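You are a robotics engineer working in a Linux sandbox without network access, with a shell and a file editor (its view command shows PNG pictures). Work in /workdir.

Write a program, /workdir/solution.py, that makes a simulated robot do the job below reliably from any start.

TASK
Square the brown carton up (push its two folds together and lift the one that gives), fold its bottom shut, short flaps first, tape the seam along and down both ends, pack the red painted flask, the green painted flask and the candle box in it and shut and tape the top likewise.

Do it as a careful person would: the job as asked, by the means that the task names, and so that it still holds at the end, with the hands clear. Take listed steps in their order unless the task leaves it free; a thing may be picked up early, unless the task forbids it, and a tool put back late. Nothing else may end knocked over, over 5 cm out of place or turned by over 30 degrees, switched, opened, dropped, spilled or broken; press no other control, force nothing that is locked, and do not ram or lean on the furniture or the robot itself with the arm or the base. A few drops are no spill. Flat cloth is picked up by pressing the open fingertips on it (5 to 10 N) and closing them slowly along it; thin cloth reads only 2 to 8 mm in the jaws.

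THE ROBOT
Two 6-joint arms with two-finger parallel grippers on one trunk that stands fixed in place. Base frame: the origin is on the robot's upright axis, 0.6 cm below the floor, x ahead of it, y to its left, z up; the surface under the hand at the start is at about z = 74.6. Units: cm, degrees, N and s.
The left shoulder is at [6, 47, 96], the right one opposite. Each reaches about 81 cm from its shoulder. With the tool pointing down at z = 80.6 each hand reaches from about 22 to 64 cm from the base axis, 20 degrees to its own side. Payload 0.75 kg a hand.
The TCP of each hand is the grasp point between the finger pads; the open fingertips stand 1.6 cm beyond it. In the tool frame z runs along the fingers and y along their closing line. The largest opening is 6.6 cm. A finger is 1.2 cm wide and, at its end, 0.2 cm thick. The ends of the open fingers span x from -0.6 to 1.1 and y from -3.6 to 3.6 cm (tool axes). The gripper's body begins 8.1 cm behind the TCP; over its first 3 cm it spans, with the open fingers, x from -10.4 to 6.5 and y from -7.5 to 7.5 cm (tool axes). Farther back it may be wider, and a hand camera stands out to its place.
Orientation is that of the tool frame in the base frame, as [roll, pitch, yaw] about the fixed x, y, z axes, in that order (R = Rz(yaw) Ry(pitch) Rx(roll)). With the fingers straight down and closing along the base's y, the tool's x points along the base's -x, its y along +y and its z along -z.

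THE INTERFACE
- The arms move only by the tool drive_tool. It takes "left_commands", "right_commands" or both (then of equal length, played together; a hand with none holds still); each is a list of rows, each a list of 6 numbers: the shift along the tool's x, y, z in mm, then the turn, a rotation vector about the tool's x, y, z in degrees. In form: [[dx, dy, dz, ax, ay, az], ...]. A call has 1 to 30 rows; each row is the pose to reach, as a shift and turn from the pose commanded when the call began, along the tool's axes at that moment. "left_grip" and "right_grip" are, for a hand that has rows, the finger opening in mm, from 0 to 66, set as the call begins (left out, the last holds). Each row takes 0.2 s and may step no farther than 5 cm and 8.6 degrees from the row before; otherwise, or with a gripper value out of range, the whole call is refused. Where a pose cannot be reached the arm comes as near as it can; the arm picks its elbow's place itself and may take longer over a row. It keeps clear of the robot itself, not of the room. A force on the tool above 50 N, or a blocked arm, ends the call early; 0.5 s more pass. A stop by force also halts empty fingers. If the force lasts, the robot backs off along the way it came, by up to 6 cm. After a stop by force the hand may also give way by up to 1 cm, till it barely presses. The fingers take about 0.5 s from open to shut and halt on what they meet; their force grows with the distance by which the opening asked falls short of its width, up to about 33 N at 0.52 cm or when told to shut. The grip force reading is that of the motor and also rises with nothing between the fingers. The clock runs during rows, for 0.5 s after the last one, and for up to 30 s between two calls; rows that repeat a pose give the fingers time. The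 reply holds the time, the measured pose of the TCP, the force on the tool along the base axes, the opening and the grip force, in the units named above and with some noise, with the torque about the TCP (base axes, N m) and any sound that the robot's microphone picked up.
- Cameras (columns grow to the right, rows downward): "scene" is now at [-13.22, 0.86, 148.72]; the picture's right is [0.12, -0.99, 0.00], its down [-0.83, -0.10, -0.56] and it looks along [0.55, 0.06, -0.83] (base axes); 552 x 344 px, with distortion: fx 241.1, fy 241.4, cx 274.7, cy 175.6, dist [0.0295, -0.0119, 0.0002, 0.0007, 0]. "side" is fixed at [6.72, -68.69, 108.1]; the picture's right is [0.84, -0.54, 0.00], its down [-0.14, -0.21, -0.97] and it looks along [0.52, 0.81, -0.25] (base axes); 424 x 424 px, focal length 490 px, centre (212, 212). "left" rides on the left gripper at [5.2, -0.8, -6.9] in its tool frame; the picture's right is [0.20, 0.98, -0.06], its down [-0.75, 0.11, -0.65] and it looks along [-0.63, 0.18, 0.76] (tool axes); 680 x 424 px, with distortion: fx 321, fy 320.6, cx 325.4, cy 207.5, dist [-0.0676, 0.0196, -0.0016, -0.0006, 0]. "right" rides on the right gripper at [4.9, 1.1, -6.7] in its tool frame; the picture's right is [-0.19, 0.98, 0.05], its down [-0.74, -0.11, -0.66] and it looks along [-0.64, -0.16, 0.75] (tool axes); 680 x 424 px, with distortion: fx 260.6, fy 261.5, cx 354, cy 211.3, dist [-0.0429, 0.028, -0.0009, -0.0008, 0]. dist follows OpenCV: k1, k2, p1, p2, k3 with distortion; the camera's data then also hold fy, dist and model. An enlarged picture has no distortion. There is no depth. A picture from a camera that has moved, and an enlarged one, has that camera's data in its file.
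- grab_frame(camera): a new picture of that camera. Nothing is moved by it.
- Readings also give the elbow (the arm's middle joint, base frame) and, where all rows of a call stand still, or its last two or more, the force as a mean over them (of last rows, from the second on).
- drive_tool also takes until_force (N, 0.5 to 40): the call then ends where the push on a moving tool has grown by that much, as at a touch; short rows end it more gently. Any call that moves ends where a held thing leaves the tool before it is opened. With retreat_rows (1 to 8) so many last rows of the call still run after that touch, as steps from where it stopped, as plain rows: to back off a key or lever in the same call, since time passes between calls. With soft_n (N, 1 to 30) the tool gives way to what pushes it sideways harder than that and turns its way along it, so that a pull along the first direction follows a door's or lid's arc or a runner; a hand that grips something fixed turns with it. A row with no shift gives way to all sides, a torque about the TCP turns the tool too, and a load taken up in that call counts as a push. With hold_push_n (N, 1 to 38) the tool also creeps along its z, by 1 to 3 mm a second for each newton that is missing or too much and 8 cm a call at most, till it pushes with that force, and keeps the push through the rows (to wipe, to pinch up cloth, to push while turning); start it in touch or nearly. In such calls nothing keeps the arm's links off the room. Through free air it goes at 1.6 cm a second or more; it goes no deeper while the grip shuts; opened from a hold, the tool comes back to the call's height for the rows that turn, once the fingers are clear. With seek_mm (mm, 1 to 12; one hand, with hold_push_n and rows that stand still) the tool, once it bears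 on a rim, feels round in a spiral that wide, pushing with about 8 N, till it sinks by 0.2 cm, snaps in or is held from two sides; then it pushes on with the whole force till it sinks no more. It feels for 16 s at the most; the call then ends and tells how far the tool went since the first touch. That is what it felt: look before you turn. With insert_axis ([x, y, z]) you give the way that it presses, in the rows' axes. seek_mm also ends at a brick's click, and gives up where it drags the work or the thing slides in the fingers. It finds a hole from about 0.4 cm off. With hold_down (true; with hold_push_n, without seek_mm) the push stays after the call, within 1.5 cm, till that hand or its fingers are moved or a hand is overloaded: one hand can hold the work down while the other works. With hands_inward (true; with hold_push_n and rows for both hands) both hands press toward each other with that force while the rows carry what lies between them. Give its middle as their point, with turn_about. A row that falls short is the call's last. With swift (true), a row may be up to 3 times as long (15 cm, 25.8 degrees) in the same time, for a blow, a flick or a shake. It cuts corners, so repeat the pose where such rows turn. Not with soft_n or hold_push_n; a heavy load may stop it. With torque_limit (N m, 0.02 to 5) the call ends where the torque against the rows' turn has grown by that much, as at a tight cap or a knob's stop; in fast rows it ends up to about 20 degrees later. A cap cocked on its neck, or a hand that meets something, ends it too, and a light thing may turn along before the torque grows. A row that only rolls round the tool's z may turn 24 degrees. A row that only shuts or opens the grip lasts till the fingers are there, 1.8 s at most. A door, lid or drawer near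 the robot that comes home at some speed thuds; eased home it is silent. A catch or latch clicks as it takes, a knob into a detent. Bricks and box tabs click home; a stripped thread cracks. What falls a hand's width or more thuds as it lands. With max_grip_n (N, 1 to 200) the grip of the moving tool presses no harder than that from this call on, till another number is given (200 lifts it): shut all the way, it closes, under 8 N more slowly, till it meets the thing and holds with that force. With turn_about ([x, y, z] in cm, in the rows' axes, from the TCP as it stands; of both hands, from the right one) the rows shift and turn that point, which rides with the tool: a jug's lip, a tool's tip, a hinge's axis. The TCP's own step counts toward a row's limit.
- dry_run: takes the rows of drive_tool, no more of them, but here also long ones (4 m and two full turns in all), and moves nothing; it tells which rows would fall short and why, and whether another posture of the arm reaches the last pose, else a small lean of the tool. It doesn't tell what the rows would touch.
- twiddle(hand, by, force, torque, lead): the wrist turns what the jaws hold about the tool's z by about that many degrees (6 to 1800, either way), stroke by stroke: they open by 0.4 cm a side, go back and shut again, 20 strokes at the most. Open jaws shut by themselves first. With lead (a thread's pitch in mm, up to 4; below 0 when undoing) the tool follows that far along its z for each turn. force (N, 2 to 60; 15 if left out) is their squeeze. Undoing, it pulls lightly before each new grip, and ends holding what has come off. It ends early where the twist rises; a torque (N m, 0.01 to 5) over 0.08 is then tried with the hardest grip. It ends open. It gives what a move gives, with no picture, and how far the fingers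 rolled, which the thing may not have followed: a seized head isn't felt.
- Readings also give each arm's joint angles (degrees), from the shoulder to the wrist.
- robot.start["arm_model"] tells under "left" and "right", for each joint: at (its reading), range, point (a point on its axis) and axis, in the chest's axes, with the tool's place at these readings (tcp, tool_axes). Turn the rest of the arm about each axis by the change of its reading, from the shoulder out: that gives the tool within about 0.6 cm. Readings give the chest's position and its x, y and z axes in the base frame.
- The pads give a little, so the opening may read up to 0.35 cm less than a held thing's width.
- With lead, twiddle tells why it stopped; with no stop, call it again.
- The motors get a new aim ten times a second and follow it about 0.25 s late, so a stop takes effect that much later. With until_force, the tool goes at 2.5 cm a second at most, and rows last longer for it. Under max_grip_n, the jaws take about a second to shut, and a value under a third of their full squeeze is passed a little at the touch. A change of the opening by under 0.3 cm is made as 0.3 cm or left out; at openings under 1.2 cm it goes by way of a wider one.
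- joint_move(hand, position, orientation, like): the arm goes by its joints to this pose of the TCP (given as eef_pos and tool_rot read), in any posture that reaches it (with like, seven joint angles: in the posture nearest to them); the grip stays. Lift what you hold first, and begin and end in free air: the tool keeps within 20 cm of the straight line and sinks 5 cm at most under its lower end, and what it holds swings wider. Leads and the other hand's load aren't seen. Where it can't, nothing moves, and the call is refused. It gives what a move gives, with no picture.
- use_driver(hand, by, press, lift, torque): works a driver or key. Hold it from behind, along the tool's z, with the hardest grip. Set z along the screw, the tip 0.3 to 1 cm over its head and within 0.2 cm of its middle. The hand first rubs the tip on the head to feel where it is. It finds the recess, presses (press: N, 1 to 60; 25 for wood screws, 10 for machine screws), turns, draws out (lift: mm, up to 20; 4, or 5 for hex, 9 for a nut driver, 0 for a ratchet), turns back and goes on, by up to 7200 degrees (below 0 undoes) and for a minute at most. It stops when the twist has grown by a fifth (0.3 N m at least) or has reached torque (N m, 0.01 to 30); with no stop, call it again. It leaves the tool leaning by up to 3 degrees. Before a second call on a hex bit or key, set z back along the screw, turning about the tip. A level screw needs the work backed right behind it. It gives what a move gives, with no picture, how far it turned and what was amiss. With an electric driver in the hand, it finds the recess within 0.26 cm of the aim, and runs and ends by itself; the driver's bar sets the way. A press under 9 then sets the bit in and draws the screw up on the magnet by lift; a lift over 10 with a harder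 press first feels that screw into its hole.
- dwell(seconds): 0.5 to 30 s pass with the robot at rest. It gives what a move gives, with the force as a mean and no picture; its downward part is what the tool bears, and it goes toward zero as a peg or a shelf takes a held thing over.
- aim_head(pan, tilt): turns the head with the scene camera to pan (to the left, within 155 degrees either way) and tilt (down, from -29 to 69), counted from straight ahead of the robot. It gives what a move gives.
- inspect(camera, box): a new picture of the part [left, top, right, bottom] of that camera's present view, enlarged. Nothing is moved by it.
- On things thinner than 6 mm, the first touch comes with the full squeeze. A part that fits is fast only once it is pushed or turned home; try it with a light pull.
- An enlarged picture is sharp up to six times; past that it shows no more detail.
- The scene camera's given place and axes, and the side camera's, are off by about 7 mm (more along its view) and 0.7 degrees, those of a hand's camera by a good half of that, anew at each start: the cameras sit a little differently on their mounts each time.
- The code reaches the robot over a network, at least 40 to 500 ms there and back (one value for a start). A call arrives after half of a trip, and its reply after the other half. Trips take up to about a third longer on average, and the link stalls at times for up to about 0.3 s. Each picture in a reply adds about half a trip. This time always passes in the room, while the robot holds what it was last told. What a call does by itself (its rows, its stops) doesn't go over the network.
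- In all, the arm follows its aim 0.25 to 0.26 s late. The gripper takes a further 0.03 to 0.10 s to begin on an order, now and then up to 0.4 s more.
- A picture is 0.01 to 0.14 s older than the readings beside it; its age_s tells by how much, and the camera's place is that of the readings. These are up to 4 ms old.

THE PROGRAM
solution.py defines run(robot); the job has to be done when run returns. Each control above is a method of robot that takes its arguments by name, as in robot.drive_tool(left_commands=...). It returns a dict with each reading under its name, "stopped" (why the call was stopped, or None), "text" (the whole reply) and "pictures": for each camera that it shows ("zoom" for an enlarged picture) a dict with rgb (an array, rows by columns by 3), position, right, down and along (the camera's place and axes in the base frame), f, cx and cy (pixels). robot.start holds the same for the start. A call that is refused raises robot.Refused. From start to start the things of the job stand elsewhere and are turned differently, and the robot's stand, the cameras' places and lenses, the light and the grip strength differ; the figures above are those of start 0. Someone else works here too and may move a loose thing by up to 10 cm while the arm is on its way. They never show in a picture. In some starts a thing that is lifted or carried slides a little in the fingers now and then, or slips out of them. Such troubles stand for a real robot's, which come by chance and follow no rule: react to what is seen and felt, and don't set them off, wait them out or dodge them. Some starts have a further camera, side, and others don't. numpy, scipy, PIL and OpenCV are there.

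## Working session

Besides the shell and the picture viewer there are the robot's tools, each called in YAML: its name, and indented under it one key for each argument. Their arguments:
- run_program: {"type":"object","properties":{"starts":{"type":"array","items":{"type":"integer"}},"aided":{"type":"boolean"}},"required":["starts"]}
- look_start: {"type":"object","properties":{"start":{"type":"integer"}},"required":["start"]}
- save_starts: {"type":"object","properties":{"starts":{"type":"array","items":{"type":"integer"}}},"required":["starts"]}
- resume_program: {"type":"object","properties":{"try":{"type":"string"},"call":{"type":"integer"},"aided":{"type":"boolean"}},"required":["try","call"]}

Start 0 reads:
time_s: 0.0
left_eef_pos: [45.09, 29.92, 100.06]
left_tool_rot: [179.7, -0.8, 179.9]
left_ft_force: [0.0, 0.6, 0.1]
left_wrist_torque: [0.02, 0.05, -0.02]
left_grip_width: 6.6
left_grip_force: 0.1
left_joint angles: [23.6, 14.3, 0.0, 82.5, 0.0, 84.1, 23.4]
left_elbow: [18.1, 41.71, 123.6]
right_eef_pos: [34.83, -5.51, 101.61]
right_tool_rot: [-179.1, -0.6, -179.8]
right_ft_force: [-0.7, 0.4, 0.1]
right_wrist_torque: [0.02, -0.02, -0.02]
right_grip_width: 6.6
right_grip_force: 0.0
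right_joint angles: [55.2, 32.4, 0.0, 51.0, 0.0, 97.7, 55.0]
right_elbow: [18.02, -29.7, 118.1]
chest position: [0.01, 0.0, 95.99]
chest axes: [[1.0, 0.0003, 0.0], [-0.0003, 1.0, 0.0], [0.0, 0.0, 1.0]]
head pan, tilt: [6.6, 56.3]
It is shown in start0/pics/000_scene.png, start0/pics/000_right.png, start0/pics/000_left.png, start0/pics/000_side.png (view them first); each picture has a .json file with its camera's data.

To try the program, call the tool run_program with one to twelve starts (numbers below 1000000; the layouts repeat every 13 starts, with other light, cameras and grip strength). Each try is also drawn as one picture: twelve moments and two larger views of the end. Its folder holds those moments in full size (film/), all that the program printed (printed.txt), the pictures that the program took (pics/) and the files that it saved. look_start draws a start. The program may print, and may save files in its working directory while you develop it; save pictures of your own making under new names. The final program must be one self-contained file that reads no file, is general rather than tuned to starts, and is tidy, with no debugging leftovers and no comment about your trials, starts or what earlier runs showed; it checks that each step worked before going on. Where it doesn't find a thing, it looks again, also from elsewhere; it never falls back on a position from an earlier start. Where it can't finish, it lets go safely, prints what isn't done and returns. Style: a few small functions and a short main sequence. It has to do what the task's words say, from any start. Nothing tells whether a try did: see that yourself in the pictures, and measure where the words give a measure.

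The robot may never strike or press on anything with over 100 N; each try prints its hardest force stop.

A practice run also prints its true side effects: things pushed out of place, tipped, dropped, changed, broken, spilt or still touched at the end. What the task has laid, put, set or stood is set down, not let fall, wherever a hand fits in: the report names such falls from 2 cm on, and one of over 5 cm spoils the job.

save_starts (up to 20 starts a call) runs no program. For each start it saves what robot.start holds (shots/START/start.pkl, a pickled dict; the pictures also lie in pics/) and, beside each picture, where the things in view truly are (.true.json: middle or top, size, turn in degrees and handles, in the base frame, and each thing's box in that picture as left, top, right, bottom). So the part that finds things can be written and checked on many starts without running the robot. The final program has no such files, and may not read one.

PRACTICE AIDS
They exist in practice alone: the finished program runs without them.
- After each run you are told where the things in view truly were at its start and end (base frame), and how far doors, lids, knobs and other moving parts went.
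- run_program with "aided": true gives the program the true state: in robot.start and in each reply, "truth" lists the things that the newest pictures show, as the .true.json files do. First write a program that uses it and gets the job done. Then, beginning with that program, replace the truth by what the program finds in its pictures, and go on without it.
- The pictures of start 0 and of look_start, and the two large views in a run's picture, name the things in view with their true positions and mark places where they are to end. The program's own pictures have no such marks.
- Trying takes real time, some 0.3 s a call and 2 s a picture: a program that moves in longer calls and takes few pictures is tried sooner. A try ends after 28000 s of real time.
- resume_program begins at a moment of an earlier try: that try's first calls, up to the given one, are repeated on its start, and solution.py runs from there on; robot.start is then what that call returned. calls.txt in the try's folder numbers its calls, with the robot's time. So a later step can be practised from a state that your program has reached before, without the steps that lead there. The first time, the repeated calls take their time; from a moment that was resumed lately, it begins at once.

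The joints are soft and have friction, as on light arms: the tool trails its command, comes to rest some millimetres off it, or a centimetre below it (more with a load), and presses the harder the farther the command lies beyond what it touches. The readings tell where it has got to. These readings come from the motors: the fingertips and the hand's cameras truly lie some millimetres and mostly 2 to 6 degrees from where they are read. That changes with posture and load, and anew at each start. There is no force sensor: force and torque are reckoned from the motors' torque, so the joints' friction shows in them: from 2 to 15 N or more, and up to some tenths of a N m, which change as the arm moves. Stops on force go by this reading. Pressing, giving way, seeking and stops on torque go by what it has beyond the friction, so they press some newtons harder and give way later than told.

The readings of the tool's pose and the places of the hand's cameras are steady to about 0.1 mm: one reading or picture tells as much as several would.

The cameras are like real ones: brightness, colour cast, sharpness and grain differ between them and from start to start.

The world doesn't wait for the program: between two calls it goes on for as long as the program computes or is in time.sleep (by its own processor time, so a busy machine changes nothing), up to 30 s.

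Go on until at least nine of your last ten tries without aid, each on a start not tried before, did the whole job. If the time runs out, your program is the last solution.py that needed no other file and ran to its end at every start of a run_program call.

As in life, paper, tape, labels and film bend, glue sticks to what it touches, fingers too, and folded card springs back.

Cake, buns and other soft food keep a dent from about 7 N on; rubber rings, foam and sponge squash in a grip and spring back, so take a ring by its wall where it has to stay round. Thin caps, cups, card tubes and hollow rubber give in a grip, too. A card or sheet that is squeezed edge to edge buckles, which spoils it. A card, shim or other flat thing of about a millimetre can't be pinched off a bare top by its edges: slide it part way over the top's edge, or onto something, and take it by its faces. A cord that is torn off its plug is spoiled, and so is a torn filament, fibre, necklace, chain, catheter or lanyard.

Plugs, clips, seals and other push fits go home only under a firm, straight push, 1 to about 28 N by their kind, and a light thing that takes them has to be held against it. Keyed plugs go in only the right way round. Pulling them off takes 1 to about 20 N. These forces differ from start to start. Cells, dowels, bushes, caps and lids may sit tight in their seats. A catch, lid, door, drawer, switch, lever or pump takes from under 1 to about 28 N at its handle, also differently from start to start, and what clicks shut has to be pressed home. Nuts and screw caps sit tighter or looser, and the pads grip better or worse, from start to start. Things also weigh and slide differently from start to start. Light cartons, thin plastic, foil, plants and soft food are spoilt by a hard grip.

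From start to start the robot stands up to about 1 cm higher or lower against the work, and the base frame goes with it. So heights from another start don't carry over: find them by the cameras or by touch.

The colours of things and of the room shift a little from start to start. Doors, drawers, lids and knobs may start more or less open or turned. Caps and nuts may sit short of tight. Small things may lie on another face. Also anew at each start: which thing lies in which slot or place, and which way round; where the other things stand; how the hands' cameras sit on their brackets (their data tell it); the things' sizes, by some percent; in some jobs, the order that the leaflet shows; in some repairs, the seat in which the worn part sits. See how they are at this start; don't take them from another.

```bash
cd /workdir; ls -laR . | head -50; cat start0/pics/*.json; nproc; free -g; python3 -V
```

```text
.:
total 16
drwxr-xr-x  4 agent agent 4096 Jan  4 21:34 .
drwxr-xr-x 22 root  root  4096 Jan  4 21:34 ..
drwxr-xr-x  2 agent agent 4096 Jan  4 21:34 pics
drwxr-xr-x  3 agent agent 4096 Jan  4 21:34 start0

./pics:
total 8
drwxr-xr-x 2 agent agent 4096 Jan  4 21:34 .
drwxr-xr-x 4 agent agent 4096 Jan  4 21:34 ..

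./start0:
total 12
drwxr-xr-x 3 agent agent 4096 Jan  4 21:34 .
drwxr-xr-x 4 agent agent 4096 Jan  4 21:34 ..
drwxr-xr-x 2 agent agent 4096 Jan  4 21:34 pics

./start0/pics:
total 1280
drwxr-xr-x 2 agent agent   4096 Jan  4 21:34 .
drwxr-xr-x 3 agent agent   4096 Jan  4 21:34 ..
-rw-r--r-- 1 agent agent    275 Jan  1  1970 000_left.json
-rw-r--r-- 1 agent agent 372899 Jan  1  1970 000_left.png
-rw-r--r-- 1 agent agent    276 Jan  1  1970 000_right.json
-rw-r--r-- 1 agent agent 404115 Jan  1  1970 000_right.png
-rw-r--r-- 1 agent agent    272 Jan  1  1970 000_scene.json
-rw-r--r-- 1 agent agent 239734 Jan  1  1970 000_scene.png
-rw-r--r-- 1 agent agent    195 Jan  1  1970 000_side.json
-rw-r--r-- 1 agent agent 260359 Jan  1  1970 000_side.png
{"position": [40.09, 29.15, 107.07], "right": [-0.1953, 0.9782, 0.0707], "down": [0.7641, 0.1066, 0.6363], "along": [0.6148, 0.1783, -0.7683], "f": 321.0, "cx": 325.4, "cy": 207.5, "fy": 320.6, "dist": [-0.0676, 0.0196, -0.0016, -0.0006, 0], "model": "radial", "age_s": 0.05}{"position": [30.06, -4.3, 108.35], "right": [0.1871, 0.9803, -0.0646], "down": [0.7493, -0.0999, 0.6546], "along": [0.6351, -0.1709, -0.7533], "f": 260.6, "cx": 354.0, "cy": 211.3, "fy": 261.5, "dist": [-0.0429, 0.028, -0.0009, -0.0008, 0], "model": "radial", "age_s": 0.048}{"position": [-13.22, 0.86, 148.72], "right": [0.1153, -0.9933, 0.0], "down": [-0.8263, -0.0959, -0.555], "along": [0.5513, 0.064, -0.8319], "f": 241.1, "cx": 274.7, "cy": 175.6, "fy": 241.4, "dist": [0.0295, -0.0119, 0.0002, 0.0007, 0], "model": "radial", "age_s": 0.048}{"position": [6.72, -68.69, 108.1], "right": [0.8406, -0.5417, 0.0], "down": [-0.1354, -0.2101, -0.9683], "along": [0.5245, 0.8139, -0.2499], "f": 490.2, "cx": 212.0, "cy": 212.0, "age_s": 0.029}2
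               total        used        free      shared  buff/cache   available
Mem:               3           0           3           0           0           3
Swap:              0           0           0
Python 3.13.15
```

View /workdir/start0/pics/000_scene.png

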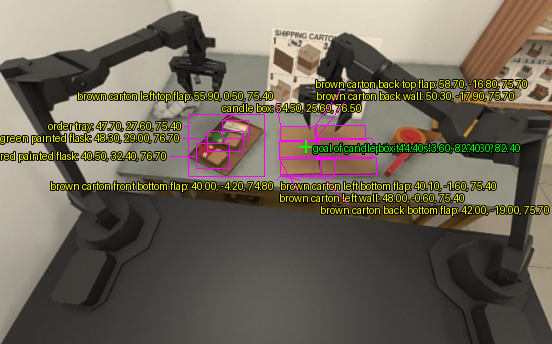

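View /workdir/start0/pics/000_right.png

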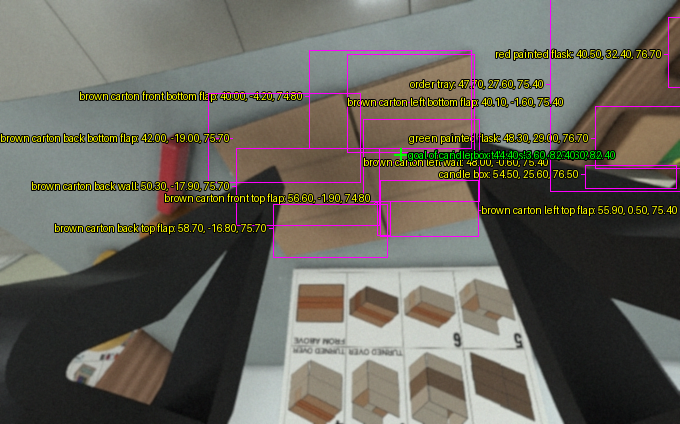

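View /workdir/start0/pics/000_left.png

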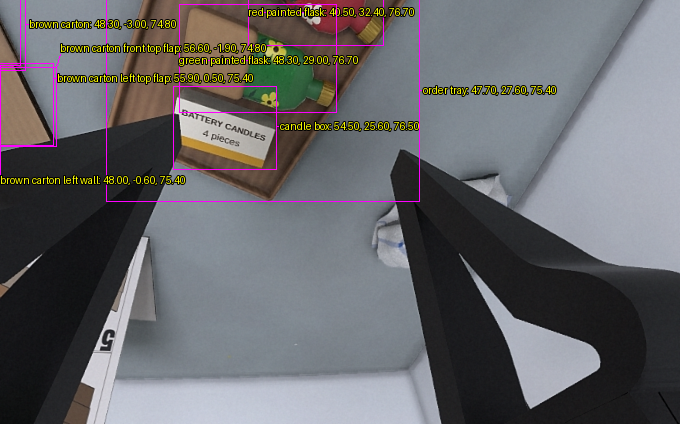

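View /workdir/start0/pics/000_side.png

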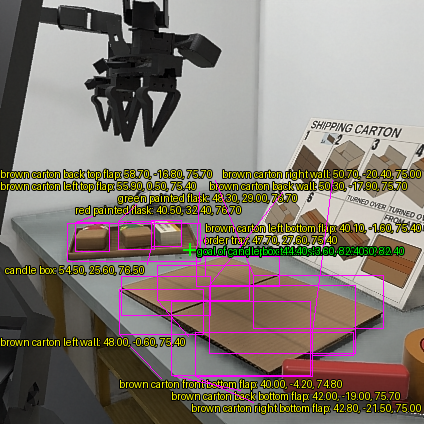

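save_starts:
  starts: [0,1,2,3,4,5,6,7,8,9,10,11,12]

```text
shots/0: start.pkl, pics/000_scene.true.json, pics/000_right.true.json, pics/000_left.true.json, pics/000_side.true.json
shots/1: start.pkl, pics/000_scene.true.json, pics/000_right.true.json, pics/000_left.true.json, pics/000_side.true.json
shots/2: start.pkl, pics/000_scene.true.json, pics/000_right.true.json, pics/000_left.true.json, pics/000_side.true.json
shots/3: start.pkl, pics/000_scene.true.json, pics/000_right.true.json, pics/000_left.true.json, pics/000_side.true.json
shots/4: start.pkl, pics/000_scene.true.json, pics/000_right.true.json, pics/000_left.true.json, pics/000_side.true.json
shots/5: start.pkl, pics/000_scene.true.json, pics/000_right.true.json, pics/000_left.true.json, pics/000_side.true.json
shots/6: start.pkl, pics/000_scene.true.json, pics/000_right.true.json, pics/000_left.true.json, pics/000_side.true.json
shots/7: start.pkl, pics/000_scene.true.json, pics/000_right.true.json, pics/000_left.true.json, pics/000_side.true.json
shots/8: start.pkl, pics/000_scene.true.json, pics/000_right.true.json, pics/000_left.true.json, pics/000_side.true.json
shots/9: start.pkl, pics/000_scene.true.json, pics/000_right.true.json, pics/000_left.true.json, pics/000_side.true.json
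shots/10: start.pkl, pics/000_scene.true.json, pics/000_right.true.json, pics/000_left.true.json, pics/000_side.true.json
shots/11: start.pkl, pics/000_scene.true.json, pics/000_right.true.json, pics/000_left.true.json, pics/000_side.true.json
shots/12: start.pkl, pics/000_scene.true.json, pics/000_right.true.json, pics/000_left.true.json, pics/000_side.true.json
```

```bash
cd /workdir; ls -R shots/0; cat shots/0/pics/000_scene.true.json; echo; python3 -c "
import pickle
s=pickle.load(open('shots/0/start.pkl','rb'))
for k,v in s.items():
    if k!='pictures': print(k, repr(v))
print({k:list(v.keys()) for k,v in s['pictures'].items()})
"; pip list 2>/dev/null
```

```text
shots/0:
pics
start.pkl

shots/0/pics:
000_left.json
000_left.png
000_left.true.json
000_right.json
000_right.png
000_right.true.json
000_scene.json
000_scene.png
000_scene.true.json
000_side.json
000_side.png
000_side.true.json
{"time_s": 0.0, "things": [{"name": "brown carton", "centre": [48.3, -3.0, 74.8], "size": [20.0, 9.1, 0.4], "yaw": -82.0, "tilt": 0, "foot_top_z": [74.6, 74.9]}, {"name": "red painted flask", "centre": [40.5, 32.4, 76.7], "size": [13.4, 6.2, 3.2], "yaw": 63.0, "tilt": 0, "foot_top_z": [75.1, 78.2], "box": [196, 143, 229, 168]}, {"name": "brown carton inside", "top": [44.4, -3.6, 82.4], "size": [18.8, 13.8], "yaw": -82.0}, {"name": "green painted flask", "centre": [48.3, 29.0, 76.7], "size": [13.4, 6.2, 3.2], "yaw": 78.0, "tilt": 0, "foot_top_z": [75.1, 78.2], "box": [207, 131, 243, 151]}, {"name": "candle box", "centre": [54.5, 25.6, 76.5], "size": [9.1, 4.6, 3.0], "yaw": 77.0, "tilt": 0, "foot_top_z": [75.1, 78.0], "box": [222, 120, 248, 138]}, {"name": "order tray", "centre": [47.7, 27.6, 75.4], "size": [18.4, 26.5, 1.6], "yaw": -113.0, "tilt": 0, "foot_top_z": [74.6, 76.2],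 "box": [188, 114, 264, 176]}, {"name": "brown carton left bottom flap", "centre": [40.1, -1.6, 75.4], "handles": [[37.4, -4.4, 75.5]], "moves": "turns", "axis": [0.13, -0.99, 0.03], "pivot": [43.8, -1.1, 75.4], "now": 0.0, "shut_open": [90.0, 0.0], "box": [280, 157, 320, 175]}, {"name": "brown carton front bottom flap", "centre": [40.0, -4.2, 74.8], "handles": [[36.6, -1.4, 74.8]], "moves": "turns", "axis": [-0.14, 0.99, 0.0], "pivot": [43.8, -3.7, 74.8], "now": 0.0, "shut_open": [90.0, 0.0], "box": [280, 159, 334, 176]}, {"name": "brown carton left wall", "centre": [48.0, -0.6, 75.4], "moves": "turns", "axis": [-0.99, -0.14, 0.0], "pivot": [49.0, -8.0, 75.5], "now": 2.0, "shut_open": [90.0, 0.0], "box": [279, 140, 318, 159]}, {"name": "brown carton back bottom flap", "centre": [42.0, -19.0, 75.7], "handles": [[39.5, -22.6, 75.7]], "moves": "turns", "axis": [0.14, -0.99, 0.0], "pivot": [45.8, -18.5, 75.7], "now": 0.0, "shut_open": [90.0, 0.0], "box": [320, 157, 376, 175]}, {"name": "brown carton right bottom flap", "centre": [42.8, -21.5, 75.0], "handles": [[39.5, -19.5, 75.0]], "moves": "turns", "axis": [-0.13, 0.99, -0.03], "pivot": [46.5, -20.9, 75.0], "now": -0.0, "shut_open": [90.0, 0.0]}, {"name": "brown carton back wall", "centre": [50.3, -17.9, 75.7], "moves": "turns", "axis": [-0.99, -0.14, 0.0], "pivot": [51.7, -27.8, 75.5], "now": 178.0, "shut_open": [90.0, 0.0], "box": [316, 138, 372, 158]}, {"name": "brown carton right wall", "centre": [50.7, -20.4, 75.0], "moves": "turns", "axis": [-0.99, -0.14, 0.0], "pivot": [49.7, -13.0, 74.9], "now": 2.0, "shut_open": [90.0, 0.0]}, {"name": "brown carton left top flap", "centre": [55.9, 0.5, 75.4], "handles": [[58.8, 0.9, 75.4]], "moves": "turns", "axis": [-0.13, 0.99, -0.03], "pivot": [52.1, 0.0, 75.4], "now": 0.0, "shut_open":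 [90.0, 0.0], "box": [280, 126, 316, 141]}, {"name": "brown carton front top flap", "centre": [56.6, -1.9, 74.8], "handles": [[59.6, -1.5, 74.8]], "moves": "turns", "axis": [0.14, -0.99, 0.0], "pivot": [52.8, -2.4, 74.8], "now": 0.0, "shut_open": [90.0, 0.0]}, {"name": "brown carton back top flap", "centre": [58.7, -16.8, 75.7], "handles": [[61.6, -16.4, 75.7]], "moves": "turns", "axis": [-0.14, 0.99, 0.0], "pivot": [54.9, -17.3, 75.7], "now": 0.0, "shut_open": [90.0, 0.0], "box": [315, 125, 365, 139]}]}
stopped None
text 'time_s: 0.0\nleft_eef_pos: [45.09, 29.92, 100.06]\nleft_tool_rot: [179.7, -0.8, 179.9]\nleft_ft_force: [0.0, 0.6, 0.1]\nleft_wrist_torque: [0.02, 0.05, -0.02]\nleft_grip_width: 6.6\nleft_grip_force: 0.1\nleft_joint angles: [23.6, 14.3, 0.0, 82.5, 0.0, 84.1, 23.4]\nleft_elbow: [18.1, 41.71, 123.6]\nright_eef_pos: [34.83, -5.51, 101.61]\nright_tool_rot: [-179.1, -0.6, -179.8]\nright_ft_force: [-0.7, 0.4, 0.1]\nright_wrist_torque: [0.02, -0.02, -0.02]\nright_grip_width: 6.6\nright_grip_force: 0.0\nright_joint angles: [55.2, 32.4, 0.0, 51.0, 0.0, 97.7, 55.0]\nright_elbow: [18.02, -29.7, 118.1]\nchest position: [0.01, 0.0, 95.99]\nchest axes: [[1.0, 0.0003, 0.0], [-0.0003, 1.0, 0.0], [0.0, 0.0, 1.0]]\nhead pan, tilt: [6.6, 56.3]'
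time_s 0.0
left_eef_pos [45.09, 29.92, 100.06]
left_tool_rot [179.7, -0.8, 179.9]
left_ft_force [0.0, 0.6, 0.1]
left_wrist_torque [0.02, 0.05, -0.02]
left_grip_width 6.6
left_grip_force 0.1
left_joint angles [23.6, 14.3, 0.0, 82.5, 0.0, 84.1, 23.4]
left_elbow [18.1, 41.71, 123.6]
right_eef_pos [34.83, -5.51, 101.61]
right_tool_rot [-179.1, -0.6, -179.8]
right_ft_force [-0.7, 0.4, 0.1]
right_wrist_torque [0.02, -0.02, -0.02]
right_grip_width 6.6
right_grip_force 0.0
right_joint angles [55.2, 32.4, 0.0, 51.0, 0.0, 97.7, 55.0]
right_elbow [18.02, -29.7, 118.1]
chest position [0.01, 0.0, 95.99]
chest axes [[1.0, 0.0003, 0.0], [-0.0003, 1.0, 0.0], [0.0, 0.0, 1.0]]
head pan, tilt [6.6, 56.3]
arm_model {'left': {'at': [23.58, 14.32, 0.0, 82.48, 0.03, 84.09, 23.43], 'range': [[-175.0, 175.0], [-104.0, 70.0], [0.0, 0.0], [2.0, 178.0], [-175.0, 175.0], [-105.0, 126.0], [-175.0, 175.0]], 'point': [[6.0, 47.0, -4.81], [6.0, 47.0, 0.0], [6.0, 47.0, 0.0], [18.09, 41.72, 27.59], [36.29, 33.78, 25.23], [45.39, 29.81, 24.04], [45.24, 29.87, 13.57]], 'axis': [[0.0, 0.0, -1.0], [0.4, 0.9165, 0.0], [0.0, 0.0, 0.0], [0.4, 0.9165, 0.0], [-0.9101, 0.3972, 0.1184], [0.3999, 0.9166, -0.0006], [0.0144, -0.0057, 0.9999]], 'slides': [False, False, False, False, False, False, False], 'tcp': [45.11, 29.92, 4.07], 'tool_axes': [[-0.9999, 0.0017, 0.0136], [0.0018, 1.0, 0.0057], [-0.0136, 0.0057, -0.9999]]}, 'right': {'at': [55.22, 32.4, 0.0, 51.03, -0.03, 97.7, 54.99], 'range': [[-175.0, 175.0], [-104.0, 70.0], [0.0, 0.0], [2.0, 178.0], [-175.0, 175.0], [-105.0, 126.0], [-175.0, 175.0]], 'point': [[6.0, -47.0, -4.8], [6.0, -47.0, 0.0], [6.0, -47.0, 0.0], [18.04, -29.67, 22.14], [29.37, -13.35, 24.43], [35.04, -5.19, 25.58], [34.93, -5.36, 15.1]], 'axis': [[0.0, 0.0, 1.0], [-0.8213, 0.5704, 0.0], [0.0,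 0.0, 0.0], [-0.8213, 0.5704, 0.0], [0.5667, 0.8159, 0.1145], [-0.8213, 0.5705, -0.0006], [-0.0107, -0.0165, -0.9998]], 'slides': [False, False, False, False, False, False, False], 'tcp': [34.83, -5.52, 5.61], 'tool_axes': [[-0.9999, -0.003, 0.01], [-0.0031, 0.9999, -0.0164], [-0.0099, -0.0165, -0.9998]]}}
{'scene': ['position', 'right', 'down', 'along', 'f', 'cx', 'cy', 'fy', 'dist', 'model', 'age_s', 'rgb'], 'right': ['position', 'right', 'down', 'along', 'f', 'cx', 'cy', 'fy', 'dist', 'model', 'age_s', 'rgb'], 'left': ['position', 'right', 'down', 'along', 'f', 'cx', 'cy', 'fy', 'dist', 'model', 'age_s', 'rgb'], 'side': ['position', 'right', 'down', 'along', 'f', 'cx', 'cy', 'age_s', 'rgb']}
```

```bash
cd /workdir; cat > show_truth.py <<'E'
import json,sys,glob
for s in sys.argv[1:]:
    d={}
    for f in glob.glob(f'shots/{s}/pics/*.true.json'):
        for t in json.load(open(f))['things']:
            t.pop('box',None); d[t['name']]=t
    print('==',s)
    for n in sorted(d):
        if 'flap' in n and len(sys.argv)>2: continue
        print(' ',d[n])
E
python3 show_truth.py 0 ; python3 show_truth.py 1 2 3 4 5 6 7 8 9 10 11 12 | cut -c1-220; python3 -c "
import numpy,scipy,cv2,PIL;print(numpy.__version__,scipy.__version__,cv2.__version__)"; python3 -c "import mujoco"; python3 -c "import matplotlib"; which gcc cc g++; python3 -c "help('modules')" 2>/dev/null | head -120 | tr -s ' ' | tr '\n' ' '
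```

```text
== 0
  {'name': 'brown carton', 'centre': [48.3, -3.0, 74.8], 'size': [20.0, 9.1, 0.4], 'yaw': -82.0, 'tilt': 0, 'foot_top_z': [74.6, 74.9]}
  {'name': 'brown carton back bottom flap', 'centre': [42.0, -19.0, 75.7], 'handles': [[39.5, -22.6, 75.7]], 'moves': 'turns', 'axis': [0.14, -0.99, 0.0], 'pivot': [45.8, -18.5, 75.7], 'now': 0.0, 'shut_open': [90.0, 0.0]}
  {'name': 'brown carton back top flap', 'centre': [58.7, -16.8, 75.7], 'handles': [[61.6, -16.4, 75.7]], 'moves': 'turns', 'axis': [-0.14, 0.99, 0.0], 'pivot': [54.9, -17.3, 75.7], 'now': 0.0, 'shut_open': [90.0, 0.0]}
  {'name': 'brown carton back wall', 'centre': [50.3, -17.9, 75.7], 'moves': 'turns', 'axis': [-0.99, -0.14, 0.0], 'pivot': [51.7, -27.8, 75.5], 'now': 178.0, 'shut_open': [90.0, 0.0]}
  {'name': 'brown carton front bottom flap', 'centre': [40.0, -4.2, 74.8], 'handles': [[36.6, -1.4, 74.8]], 'moves': 'turns', 'axis': [-0.14, 0.99, 0.0], 'pivot': [43.8, -3.7, 74.8], 'now': 0.0, 'shut_open': [90.0, 0.0]}
  {'name': 'brown carton front top flap', 'centre': [56.6, -1.9, 74.8], 'handles': [[59.6, -1.5, 74.8]], 'moves': 'turns', 'axis': [0.14, -0.99, 0.0], 'pivot': [52.8, -2.4, 74.8], 'now': 0.0, 'shut_open': [90.0, 0.0]}
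  {'name': 'brown carton inside', 'top': [44.4, -3.6, 82.4], 'size': [18.8, 13.8], 'yaw': -82.0}
  {'name': 'brown carton left bottom flap', 'centre': [40.1, -1.6, 75.4], 'handles': [[37.4, -4.4, 75.5]], 'moves': 'turns', 'axis': [0.13, -0.99, 0.03], 'pivot': [43.8, -1.1, 75.4], 'now': 0.0, 'shut_open': [90.0, 0.0]}
  {'name': 'brown carton left top flap', 'centre': [55.9, 0.5, 75.4], 'handles': [[58.8, 0.9, 75.4]], 'moves': 'turns', 'axis': [-0.13, 0.99, -0.03], 'pivot': [52.1, 0.0, 75.4], 'now': 0.0, 'shut_open': [90.0, 0.0]}
  {'name': 'brown carton left wall', 'centre': [48.0, -0.6, 75.4], 'moves': 'turns', 'axis': [-0.99, -0.14, 0.0], 'pivot': [49.0, -8.0, 75.5], 'now': 2.0, 'shut_open': [90.0, 0.0]}
  {'name': 'brown carton right bottom flap', 'centre': [42.8, -21.5, 75.0], 'handles': [[39.5, -19.5, 75.0]], 'moves': 'turns', 'axis': [-0.13, 0.99, -0.03], 'pivot': [46.5, -20.9, 75.0], 'now': -0.0, 'shut_open': [90.0, 0.0]}
  {'name': 'brown carton right wall', 'centre': [50.7, -20.4, 75.0], 'moves': 'turns', 'axis': [-0.99, -0.14, 0.0], 'pivot': [49.7, -13.0, 74.9], 'now': 2.0, 'shut_open': [90.0, 0.0]}
  {'name': 'candle box', 'centre': [54.5, 25.6, 76.5], 'size': [9.1, 4.6, 3.0], 'yaw': 77.0, 'tilt': 0, 'foot_top_z': [75.1, 78.0]}
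  {'name': 'green painted flask', 'centre': [48.3, 29.0, 76.7], 'size': [13.4, 6.2, 3.2], 'yaw': 78.0, 'tilt': 0, 'foot_top_z': [75.1, 78.2]}
  {'name': 'order tray', 'centre': [47.7, 27.6, 75.4], 'size': [18.4, 26.5, 1.6], 'yaw': -113.0, 'tilt': 0, 'foot_top_z': [74.6, 76.2]}
  {'name': 'red painted flask', 'centre': [40.5, 32.4, 76.7], 'size': [13.4, 6.2, 3.2], 'yaw': 63.0, 'tilt': 0, 'foot_top_z': [75.1, 78.2]}
== 1
  {'name': 'brown carton', 'centre': [40.1, -3.1, 74.6], 'size': [20.0, 9.1, 0.4], 'yaw': -102.0, 'tilt': 0, 'foot_top_z': [74.4, 74.7]}
  {'name': 'brown carton back wall', 'centre': [36.9, -17.8, 75.5], 'moves': 'turns', 'axis': [-0.98, 0.21, 0.0], 'pivot': [34.8, -27.5, 75.3], 'now': 178.0, 'shut_open': [90.0, 0.0]}
  {'name': 'brown carton inside', 'top': [36.3, -2.3, 82.2], 'size': [18.8, 13.8], 'yaw': -102.0}
  {'name': 'brown carton left wall', 'centre': [40.7, -0.7, 75.2], 'moves': 'turns', 'axis': [-0.98, 0.21, 0.0], 'pivot': [39.1, -8.0, 75.3], 'now': 2.0, 'shut_open': [90.0, 0.0]}
  {'name': 'candle box', 'centre': [54.5, 23.8, 76.3], 'size': [9.6, 4.8, 2.8], 'yaw': 78.0, 'tilt': 0, 'foot_top_z': [74.9, 77.6]}
  {'name': 'green painted flask', 'centre': [38.2, 21.5, 76.5], 'size': [11.7, 5.4, 3.3], 'yaw': -91.0, 'tilt': 0, 'foot_top_z': [74.9, 78.2]}
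  {'name': 'order tray', 'centre': [46.8, 20.5, 75.2], 'size': [19.8, 25.1, 1.6], 'yaw': -86.0, 'tilt': 0, 'foot_top_z': [74.4, 76.0]}
  {'name': 'red painted flask', 'centre': [46.1, 19.7, 76.5], 'size': [11.7, 5.4, 3.3], 'yaw': -88.0, 'tilt': 0, 'foot_top_z': [74.9, 78.2]}
== 2
  {'name': 'brown carton', 'centre': [45.2, -2.1, 75.1], 'size': [20.0, 9.1, 0.4], 'yaw': -90.0, 'tilt': 0, 'foot_top_z': [74.9, 75.3]}
  {'name': 'brown carton back wall', 'centre': [45.1, -17.1, 76.0], 'moves': 'turns', 'axis': [-1.0, 0.01, 0.0], 'pivot': [45.0, -27.1, 75.8], 'now': 178.0, 'shut_open': [90.0, 0.0]}
  {'name': 'brown carton inside', 'top': [41.2, -2.1, 82.8], 'size': [18.8, 13.8], 'yaw': -90.0}
  {'name': 'brown carton left wall', 'centre': [45.2, 0.4, 75.8], 'moves': 'turns', 'axis': [-1.0, 0.01, 0.0], 'pivot': [45.2, -7.1, 75.8], 'now': 2.0, 'shut_open': [90.0, 0.0]}
  {'name': 'candle box', 'centre': [57.5, 23.0, 77.0], 'size': [9.1, 4.6, 3.2], 'yaw': -122.0, 'tilt': 0, 'foot_top_z': [75.5, 78.6]}
  {'name': 'checked cloth', 'centre': [71.2, 49.9, 77.0], 'corners': [[63.5, 56.5, 75.9], [70.6, 42.0, 75.6], [78.2, 43.0, 75.8], [71.8, 60.6, 75.6]], 'top_z': 80.4, 'own_corners': [[78.0, 49.3, 78.0], [76.5, 41.9, 75.1]
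  {'name': 'green painted flask', 'centre': [41.1, 27.8, 77.1], 'size': [12.4, 5.7, 3.2], 'yaw': -84.0, 'tilt': 0, 'foot_top_z': [75.5, 78.7]}
  {'name': 'order tray', 'centre': [49.0, 24.3, 75.8], 'size': [20.1, 27.4, 1.8], 'yaw': -99.0, 'tilt': 0, 'foot_top_z': [74.9, 76.7]}
  {'name': 'red painted flask', 'centre': [49.3, 22.9, 77.1], 'size': [12.4, 5.7, 3.2], 'yaw': 73.0, 'tilt': 0, 'foot_top_z': [75.5, 78.7]}
== 3
  {'name': 'brown carton', 'centre': [36.8, -0.4, 73.7], 'size': [20.0, 9.1, 0.4], 'yaw': -70.0, 'tilt': 0, 'foot_top_z': [73.5, 73.9]}
  {'name': 'brown carton back wall', 'centre': [41.9, -14.5, 74.6], 'moves': 'turns', 'axis': [-0.94, -0.34, 0.0], 'pivot': [45.4, -23.9, 74.4], 'now': 178.0, 'shut_open': [90.0, 0.0]}
  {'name': 'brown carton inside', 'top': [33.1, -1.8, 81.4], 'size': [18.8, 13.8], 'yaw': -70.0}
  {'name': 'brown carton left wall', 'centre': [35.9, 2.0, 74.4], 'moves': 'turns', 'axis': [-0.94, -0.34, 0.0], 'pivot': [38.5, -5.1, 74.4], 'now': 2.0, 'shut_open': [90.0, 0.0]}
  {'name': 'brown carton right wall', 'centre': [42.8, -16.9, 74.0], 'moves': 'turns', 'axis': [-0.94, -0.34, 0.0], 'pivot': [40.2, -9.8, 73.9], 'now': 2.0, 'shut_open': [90.0, 0.0]}
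  {'name': 'candle box', 'centre': [51.8, 26.7, 75.6], 'size': [8.7, 4.3, 3.2], 'yaw': 76.0, 'tilt': 0, 'foot_top_z': [74.1, 77.2]}
  {'name': 'green painted flask', 'centre': [35.7, 29.8, 75.6], 'size': [12.7, 5.8, 3.1], 'yaw': 89.0, 'tilt': 0, 'foot_top_z': [74.1, 77.2]}
  {'name': 'order tray', 'centre': [42.5, 28.7, 74.4], 'size': [18.4, 27.1, 1.8], 'yaw': -101.0, 'tilt': 0, 'foot_top_z': [73.5, 75.3]}
  {'name': 'red painted flask', 'centre': [43.4, 27.8, 75.6], 'size': [12.7, 5.8, 3.1], 'yaw': 83.0, 'tilt': 0, 'foot_top_z': [74.1, 77.2]}
== 4
  {'name': 'brown carton', 'centre': [39.0, -6.2, 73.9], 'size': [20.0, 9.1, 0.4], 'yaw': -105.0, 'tilt': 0, 'foot_top_z': [73.7, 74.1]}
  {'name': 'brown carton back wall', 'centre': [35.2, -20.7, 74.8], 'moves': 'turns', 'axis': [-0.97, 0.26, 0.0], 'pivot': [32.6, -30.4, 74.6], 'now': 178.0, 'shut_open': [90.0, 0.0]}
  {'name': 'brown carton inside', 'top': [35.1, -5.2, 81.6], 'size': [18.8, 13.8], 'yaw': -105.0}
  {'name': 'brown carton left wall', 'centre': [39.6, -3.8, 74.6], 'moves': 'turns', 'axis': [-0.97, 0.26, 0.0], 'pivot': [37.7, -11.0, 74.6], 'now': 2.0, 'shut_open': [90.0, 0.0]}
  {'name': 'candle box', 'centre': [48.1, 21.1, 75.9], 'size': [9.6, 4.8, 3.2], 'yaw': 86.0, 'tilt': 0, 'foot_top_z': [74.2, 77.5]}
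  {'name': 'checked cloth', 'centre': [58.3, 49.1, 75.8], 'corners': [[50.0, 55.0, 74.7], [58.4, 41.2, 74.4], [65.8, 42.7, 74.6], [57.9, 59.8, 74.4]], 'top_z': 79.2, 'own_corners': [[65.0, 49.1, 76.8], [64.2, 41.5, 73.9]
  {'name': 'green painted flask', 'centre': [41.3, 22.8, 75.7], 'size': [12.7, 5.9, 3.0], 'yaw': -95.0, 'tilt': 0, 'foot_top_z': [74.2, 77.2]}
  {'name': 'order tray', 'centre': [41.4, 21.7, 74.6], 'size': [17.8, 27.5, 1.8], 'yaw': -103.0, 'tilt': 0, 'foot_top_z': [73.7, 75.5]}
  {'name': 'red painted flask', 'centre': [34.0, 25.3, 75.7], 'size': [12.7, 5.9, 3.0], 'yaw': 82.0, 'tilt': 0, 'foot_top_z': [74.2, 77.2]}
== 5
  {'name': 'brown carton', 'centre': [47.4, 0.3, 75.0], 'size': [20.0, 9.1, 0.4], 'yaw': -85.0, 'tilt': 0, 'foot_top_z': [74.8, 75.2]}
  {'name': 'brown carton back wall', 'centre': [48.8, -14.6, 75.9], 'moves': 'turns', 'axis': [-1.0, -0.09, 0.0], 'pivot': [49.8, -24.5, 75.7], 'now': 178.0, 'shut_open': [90.0, 0.0]}
  {'name': 'brown carton inside', 'top': [43.5, 0.0, 82.7], 'size': [18.8, 13.8], 'yaw': -85.0}
  {'name': 'brown carton left wall', 'centre': [47.2, 2.8, 75.7], 'moves': 'turns', 'axis': [-1.0, -0.09, 0.0], 'pivot': [47.9, -4.6, 75.8], 'now': 2.0, 'shut_open': [90.0, 0.0]}
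  {'name': 'brown carton right wall', 'centre': [49.1, -17.1, 75.3], 'moves': 'turns', 'axis': [-1.0, -0.09, 0.0], 'pivot': [48.3, -9.6, 75.2], 'now': 2.0, 'shut_open': [90.0, 0.0]}
  {'name': 'candle box', 'centre': [60.5, 27.0, 76.8], 'size': [9.0, 4.5, 3.0], 'yaw': -13.0, 'tilt': 0, 'foot_top_z': [75.4, 78.3]}
  {'name': 'green painted flask', 'centre': [51.6, 26.0, 76.9], 'size': [12.1, 5.6, 3.2], 'yaw': 78.0, 'tilt': 0, 'foot_top_z': [75.4, 78.5]}
  {'name': 'order tray', 'centre': [52.5, 26.0, 75.7], 'size': [19.6, 28.3, 1.8], 'yaw': -92.0, 'tilt': 0, 'foot_top_z': [74.8, 76.6]}
  {'name': 'red painted flask', 'centre': [43.1, 28.6, 76.9], 'size': [12.1, 5.6, 3.2], 'yaw': 75.0, 'tilt': 0, 'foot_top_z': [75.4, 78.5]}
== 6
  {'name': 'brown carton', 'centre': [41.9, -7.6, 74.7], 'size': [20.0, 9.1, 0.4], 'yaw': -68.0, 'tilt': 0, 'foot_top_z': [74.5, 74.9]}
  {'name': 'brown carton back wall', 'centre': [47.4, -21.6, 75.6], 'moves': 'turns', 'axis': [-0.93, -0.37, 0.0], 'pivot': [51.1, -30.8, 75.4], 'now': 178.0, 'shut_open': [90.0, 0.0]}
  {'name': 'brown carton inside', 'top': [38.2, -9.1, 82.4], 'size': [18.8, 13.8], 'yaw': -68.0}
  {'name': 'brown carton left wall', 'centre': [40.9, -5.3, 75.4], 'moves': 'turns', 'axis': [-0.93, -0.37, 0.0], 'pivot': [43.7, -12.3, 75.5], 'now': 2.0, 'shut_open': [90.0, 0.0]}
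  {'name': 'brown carton right wall', 'centre': [48.4, -23.9, 75.0], 'moves': 'turns', 'axis': [-0.93, -0.37, 0.0], 'pivot': [45.6, -16.9, 74.9], 'now': 2.0, 'shut_open': [90.0, 0.0]}
  {'name': 'candle box', 'centre': [57.7, 25.7, 76.6], 'size': [9.0, 4.5, 3.2], 'yaw': 85.0, 'tilt': 0, 'foot_top_z': [75.0, 78.3]}
  {'name': 'green painted flask', 'centre': [42.5, 28.6, 76.7], 'size': [11.7, 5.4, 3.3], 'yaw': -96.0, 'tilt': 0, 'foot_top_z': [75.0, 78.3]}
  {'name': 'order tray', 'centre': [50.0, 25.6, 75.4], 'size': [18.5, 25.6, 1.7], 'yaw': -101.0, 'tilt': 0, 'foot_top_z': [74.5, 76.2]}
  {'name': 'red painted flask', 'centre': [51.0, 27.0, 76.7], 'size': [11.7, 5.4, 3.3], 'yaw': 68.0, 'tilt': 0, 'foot_top_z': [75.0, 78.3]}
== 7
  {'name': 'brown carton', 'centre': [39.1, -0.7, 73.3], 'size': [20.0, 9.1, 0.4], 'yaw': -103.0, 'tilt': 0, 'foot_top_z': [73.1, 73.5]}
  {'name': 'brown carton back wall', 'centre': [35.8, -15.3, 74.2], 'moves': 'turns', 'axis': [-0.98, 0.22, 0.0], 'pivot': [33.7, -25.1, 74.0], 'now': 178.0, 'shut_open': [90.0, 0.0]}
  {'name': 'brown carton inside', 'top': [35.2, 0.2, 81.0], 'size': [18.8, 13.8], 'yaw': -103.0}
  {'name': 'brown carton left wall', 'centre': [39.6, 1.8, 74.0], 'moves': 'turns', 'axis': [-0.98, 0.22, 0.0], 'pivot': [38.0, -5.5, 74.1], 'now': 2.0, 'shut_open': [90.0, 0.0]}
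  {'name': 'candle box', 'centre': [44.9, 27.3, 75.1], 'size': [9.7, 4.8, 2.9], 'yaw': 88.0, 'tilt': 0, 'foot_top_z': [73.6, 76.5]}
  {'name': 'checked cloth', 'centre': [53.1, 54.8, 75.2], 'corners': [[44.3, 59.9, 74.1], [53.9, 46.9, 73.8], [61.1, 49.2, 74.0], [51.7, 65.4, 73.8]], 'top_z': 78.6, 'own_corners': [[59.8, 55.4, 76.2], [59.7, 47.8, 73.3]
  {'name': 'green painted flask', 'centre': [37.6, 24.7, 75.2], 'size': [12.6, 5.8, 3.2], 'yaw': -76.0, 'tilt': 0, 'foot_top_z': [73.6, 76.8]}
  {'name': 'order tray', 'centre': [37.8, 25.8, 73.9], 'size': [17.7, 25.1, 1.6], 'yaw': -78.0, 'tilt': 0, 'foot_top_z': [73.1, 74.7]}
  {'name': 'red painted flask', 'centre': [29.8, 24.0, 75.2], 'size': [12.6, 5.8, 3.2], 'yaw': 99.0, 'tilt': 0, 'foot_top_z': [73.6, 76.8]}
== 8
  {'name': 'brown carton', 'centre': [47.0, -7.4, 74.0], 'size': [20.0, 9.1, 0.4], 'yaw': -95.0, 'tilt': 0, 'foot_top_z': [73.9, 74.2]}
  {'name': 'brown carton back wall', 'centre': [45.7, -22.3, 74.9], 'moves': 'turns', 'axis': [-1.0, 0.08, 0.0], 'pivot': [44.9, -32.3, 74.8], 'now': 178.0, 'shut_open': [90.0, 0.0]}
  {'name': 'brown carton inside', 'top': [43.0, -7.0, 81.7], 'size': [18.8, 13.8], 'yaw': -95.0}
  {'name': 'brown carton left wall', 'centre': [47.2, -4.9, 74.7], 'moves': 'turns', 'axis': [-1.0, 0.08, 0.0], 'pivot': [46.6, -12.4, 74.8], 'now': 2.0, 'shut_open': [90.0, 0.0]}
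  {'name': 'candle box', 'centre': [59.6, 25.7, 75.9], 'size': [8.6, 4.3, 3.2], 'yaw': 111.0, 'tilt': 0, 'foot_top_z': [74.3, 77.5]}
  {'name': 'green painted flask', 'centre': [50.5, 26.2, 76.0], 'size': [13.5, 6.2, 3.3], 'yaw': -99.0, 'tilt': 0, 'foot_top_z': [74.3, 77.7]}
  {'name': 'order tray', 'centre': [51.3, 25.8, 74.7], 'size': [20.2, 26.3, 1.6], 'yaw': -90.0, 'tilt': 0, 'foot_top_z': [73.9, 75.5]}
  {'name': 'red painted flask', 'centre': [42.3, 24.7, 76.0], 'size': [13.5, 6.2, 3.3], 'yaw': 86.0, 'tilt': 0, 'foot_top_z': [74.3, 77.7]}
  {'name': 'red tape gun', 'centre': [49.1, -42.2, 76.8], 'size': [30.7, 12.5, 5.8], 'yaw': 50.0, 'tilt': 0, 'foot_top_z': [73.9, 79.7], 'handles': [[44.5, -50.5, 76.8]]}
== 9
  {'name': 'brown carton', 'centre': [41.9, -3.5, 74.5], 'size': [20.0, 9.1, 0.4], 'yaw': -82.0, 'tilt': 0, 'foot_top_z': [74.3, 74.7]}
  {'name': 'brown carton back wall', 'centre': [43.9, -18.4, 75.4], 'moves': 'turns', 'axis': [-0.99, -0.13, 0.0], 'pivot': [45.2, -28.3, 75.2], 'now': 178.0, 'shut_open': [90.0, 0.0]}
  {'name': 'brown carton inside', 'top': [38.0, -4.0, 82.2], 'size': [18.8, 13.8], 'yaw': -82.0}
  {'name': 'brown carton left wall', 'centre': [41.5, -1.0, 75.2], 'moves': 'turns', 'axis': [-0.99, -0.13, 0.0], 'pivot': [42.5, -8.5, 75.3], 'now': 2.0, 'shut_open': [90.0, 0.0]}
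  {'name': 'brown carton right wall', 'centre': [44.2, -20.9, 74.8], 'moves': 'turns', 'axis': [-0.99, -0.13, 0.0], 'pivot': [43.2, -13.4, 74.7], 'now': 2.0, 'shut_open': [90.0, 0.0]}
  {'name': 'candle box', 'centre': [50.1, 26.6, 76.4], 'size': [9.2, 4.6, 3.1], 'yaw': -93.0, 'tilt': 0, 'foot_top_z': [74.8, 77.9]}
  {'name': 'green painted flask', 'centre': [35.8, 26.5, 76.5], 'size': [11.6, 5.4, 3.3], 'yaw': -108.0, 'tilt': 0, 'foot_top_z': [74.8, 78.1]}
  {'name': 'order tray', 'centre': [43.5, 27.5, 75.2], 'size': [19.3, 25.1, 1.7], 'yaw': -91.0, 'tilt': 0, 'foot_top_z': [74.3, 76.0]}
  {'name': 'red painted flask', 'centre': [43.5, 27.5, 76.5], 'size': [11.6, 5.4, 3.3], 'yaw': 88.0, 'tilt': 0, 'foot_top_z': [74.8, 78.1]}
== 10
  {'name': 'brown carton', 'centre': [41.9, -7.1, 73.8], 'size': [20.0, 9.1, 0.4], 'yaw': -88.0, 'tilt': 0, 'foot_top_z': [73.6, 74.0]}
  {'name': 'brown carton back wall', 'centre': [42.5, -22.1, 74.7], 'moves': 'turns', 'axis': [-1.0, -0.04, 0.0], 'pivot': [42.8, -32.1, 74.5], 'now': 178.0, 'shut_open': [90.0, 0.0]}
  {'name': 'brown carton inside', 'top': [38.0, -7.3, 81.5], 'size': [18.8, 13.8], 'yaw': -88.0}
  {'name': 'brown carton left wall', 'centre': [41.9, -4.6, 74.5], 'moves': 'turns', 'axis': [-1.0, -0.04, 0.0], 'pivot': [42.1, -12.1, 74.6], 'now': 2.0, 'shut_open': [90.0, 0.0]}
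  {'name': 'candle box', 'centre': [54.1, 17.4, 75.6], 'size': [9.6, 4.8, 2.8], 'yaw': 82.0, 'tilt': 0, 'foot_top_z': [74.2, 77.0]}
  {'name': 'green painted flask', 'centre': [45.3, 17.8, 75.8], 'size': [12.2, 5.6, 3.2], 'yaw': -101.0, 'tilt': 0, 'foot_top_z': [74.2, 77.4]}
  {'name': 'order tray', 'centre': [45.1, 18.8, 74.5], 'size': [18.5, 25.1, 1.7], 'yaw': -93.0, 'tilt': 0, 'foot_top_z': [73.6, 75.4]}
  {'name': 'red painted flask', 'centre': [36.4, 18.4, 75.8], 'size': [12.2, 5.6, 3.2], 'yaw': 90.0, 'tilt': 0, 'foot_top_z': [74.2, 77.4]}
== 11
  {'name': 'brown carton', 'centre': [39.8, -2.1, 74.1], 'size': [20.0, 9.1, 0.4], 'yaw': -57.0, 'tilt': 0, 'foot_top_z': [73.9, 74.2]}
  {'name': 'brown carton back wall', 'centre': [47.8, -14.8, 75.0], 'moves': 'turns', 'axis': [-0.84, -0.54, 0.0], 'pivot': [53.2, -23.2, 74.8], 'now': 178.0, 'shut_open': [90.0, 0.0]}
  {'name': 'brown carton inside', 'top': [36.4, -4.2, 81.7], 'size': [18.8, 13.8], 'yaw': -57.0}
  {'name': 'brown carton left wall', 'centre': [38.4, 0.0, 74.7], 'moves': 'turns', 'axis': [-0.84, -0.54, 0.0], 'pivot': [42.4, -6.3, 74.8], 'now': 2.0, 'shut_open': [90.0, 0.0]}
  {'name': 'candle box', 'centre': [49.9, 33.0, 76.0], 'size': [9.7, 4.9, 3.2], 'yaw': 89.0, 'tilt': 0, 'foot_top_z': [74.4, 77.5]}
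  {'name': 'checked cloth', 'centre': [56.2, 57.1, 75.9], 'corners': [[47.4, 62.1, 74.9], [57.1, 49.3, 74.6], [64.3, 51.5, 74.8], [54.8, 67.7, 74.5]], 'top_z': 79.4, 'own_corners': [[63.0, 57.8, 77.0], [62.9, 50.2, 74.0]
  {'name': 'green painted flask', 'centre': [34.8, 27.8, 76.0], 'size': [12.3, 5.6, 3.2], 'yaw': 94.0, 'tilt': 0, 'foot_top_z': [74.4, 77.5]}
  {'name': 'order tray', 'centre': [42.7, 29.9, 74.7], 'size': [17.9, 25.1, 1.6], 'yaw': -87.0, 'tilt': 0, 'foot_top_z': [73.9, 75.5]}
  {'name': 'red painted flask', 'centre': [42.8, 31.7, 76.0], 'size': [12.3, 5.6, 3.2], 'yaw': 88.0, 'tilt': 0, 'foot_top_z': [74.4, 77.5]}
== 12
  {'name': 'brown carton', 'centre': [44.7, -6.1, 73.2], 'size': [20.0, 9.1, 0.4], 'yaw': -109.0, 'tilt': 0, 'foot_top_z': [73.0, 73.3]}
  {'name': 'brown carton back wall', 'centre': [39.7, -20.2, 74.1], 'moves': 'turns', 'axis': [-0.94, 0.33, 0.0], 'pivot': [36.4, -29.7, 73.9], 'now': 178.0, 'shut_open': [90.0, 0.0]}
  {'name': 'brown carton inside', 'top': [41.0, -4.8, 80.8], 'size': [18.8, 13.8], 'yaw': -109.0}
  {'name': 'brown carton left wall', 'centre': [45.6, -3.7, 73.8], 'moves': 'turns', 'axis': [-0.94, 0.33, 0.0], 'pivot': [43.1, -10.8, 73.9], 'now': 2.0, 'shut_open': [90.0, 0.0]}
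  {'name': 'candle box', 'centre': [56.3, 21.0, 74.9], 'size': [9.0, 4.5, 2.8], 'yaw': 81.0, 'tilt': 0, 'foot_top_z': [73.5, 76.3]}
  {'name': 'checked cloth', 'centre': [64.8, 47.1, 75.0], 'corners': [[56.6, 53.2, 74.0], [64.7, 39.2, 73.7], [72.1, 40.6, 73.9], [64.7, 57.8, 73.6]], 'top_z': 78.5, 'own_corners': [[71.6, 46.9, 76.1], [70.5, 39.4, 73.1]
  {'name': 'green painted flask', 'centre': [48.5, 21.8, 75.0], 'size': [12.0, 5.5, 3.0], 'yaw': -93.0, 'tilt': 0, 'foot_top_z': [73.5, 76.5]}
  {'name': 'leaflet', 'centre': [76.8, -13.4, 86.3], 'size': [42.0, 19.3, 26.5], 'yaw': -92.0, 'tilt': 0, 'foot_top_z': [73.0, 99.5]}
  {'name': 'order tray', 'centre': [47.0, 22.2, 73.8], 'size': [18.3, 25.8, 1.6], 'yaw': -90.0, 'tilt': 0, 'foot_top_z': [73.0, 74.6]}
  {'name': 'red painted flask', 'centre': [39.6, 21.6, 75.0], 'size': [12.0, 5.5, 3.0], 'yaw': 97.0, 'tilt': 0, 'foot_top_z': [73.5, 76.5]}
2.3.5 1.16.1 4.12.0
 Please wait a moment while I gather a list of all available modules...  OpenGL _statistics fileinput rlcompleter PIL _string fnmatch robot_link __future__ _strptime fractions runpy __hello__ _struct fsspec sched __phello__ _suggestions ftplib scipy _abc _symtable functools secrets _aix_support _sysconfig gc select _android_support _sysconfigdata__linux_x86_64-linux-gnu genericpath selectors _apple_support _testbuffer getopt shelve _ast _testcapi getpass shlex _asyncio _testclinic gettext show_truth _bisect _testclinic_limited glfw shutil _blake2 _testexternalinspection glob signal _bz2 _testimportmultiple graphlib site _codecs _testinternalcapi grp smtplib _codecs_cn _testlimitedcapi gzip socket _codecs_hk _testmultiphase hashlib socketserver _codecs_iso2022 _testsinglephase heapq sqlite3 _codecs_jp _thread hmac sre_compile _codecs_kr _threading_local html sre_constants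 _codecs_tw _tokenize http sre_parse _collections _tracemalloc idlelib ssl _collections_abc _typing imaplib stat _colorize _uuid importlib statistics _compat_pickle _warnings importlib_resources string _compression _weakref inspect stringprep _contextvars _weakrefset io struct _csv _xxtestfuzz ipaddress subprocess _ctypes _zoneinfo itertools symtable _ctypes_test abc json sys _curses absl keyword sysconfig _curses_panel antigravity linecache syslog _datetime argparse locale tabnanny _dbm array logging tarfile _decimal ast lzma tempfile _elementtree asyncio mailbox termios _functools atexit marshal test _gdbm base64 math textwrap _hashlib bdb mimetypes this _heapq binascii mmap threading _imp bisect modulefinder time _interpchannels builtins mujoco timeit _interpqueues bz2 multiprocessing tkinter _interpreters cProfile netrc token _io calendar ntpath tokenize _ios_support cmath nturl2path tomllib _json cmd numbers trace _locale code numpy traceback _lsprof codecs opcode tracemalloc _lzma codeop operator tty _markupbase collections optparse turtle _md5 colorsys os turtledemo _multibytecodec compileall pathlib types _multiprocessing concurrent pdb typing _opcode configparser pickle typing_extensions _opcode_metadata contextlib pickletools unicodedata _operator contextvars pkgutil unittest _osx_support copy platform urllib _pickle copyreg plistlib uuid _posixshmem csv poplib venv _posixsubprocess ctypes posix warnings _py_abc curses posixpath wave _pydatetime cv2 pprint weakref _pydecimal dataclasses profile webbrowser _pyio datetime pstats wsgiref _pylong dbm pty xml _pyrepl decimal pwd xmlrpc _queue difflib py_compile xxlimited _random dis pyclbr xxlimited_35 _sha1 doctest pydoc xxsubtype _sha2 email pydoc_data zipapp _sha3 encodings pyexpat zipfile _signal ensurepip queue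 zipimport _sitebuiltins enum quopri zipp _socket errno random zlib _sqlite3 etils re zoneinfo _sre faulthandler readline  _ssl fcntl reprlib  _stat filecmp resource   Enter any module name to get more help. Or, type "modules spam" to search for modules whose name or summary contain the string "spam".  Traceback (most recent call last):
  File "<string>", line 1, in <module>
    import matplotlib
ModuleNotFoundError: No module named 'matplotlib'
which: no gcc in (/usr/local/sbin:/usr/local/bin:/usr/sbin:/usr/bin:/sbin:/bin)
which: no cc in (/usr/local/sbin:/usr/local/bin:/usr/sbin:/usr/bin:/sbin:/bin)
which: no g++ in (/usr/local/sbin:/usr/local/bin:/usr/sbin:/usr/bin:/sbin:/bin)
```

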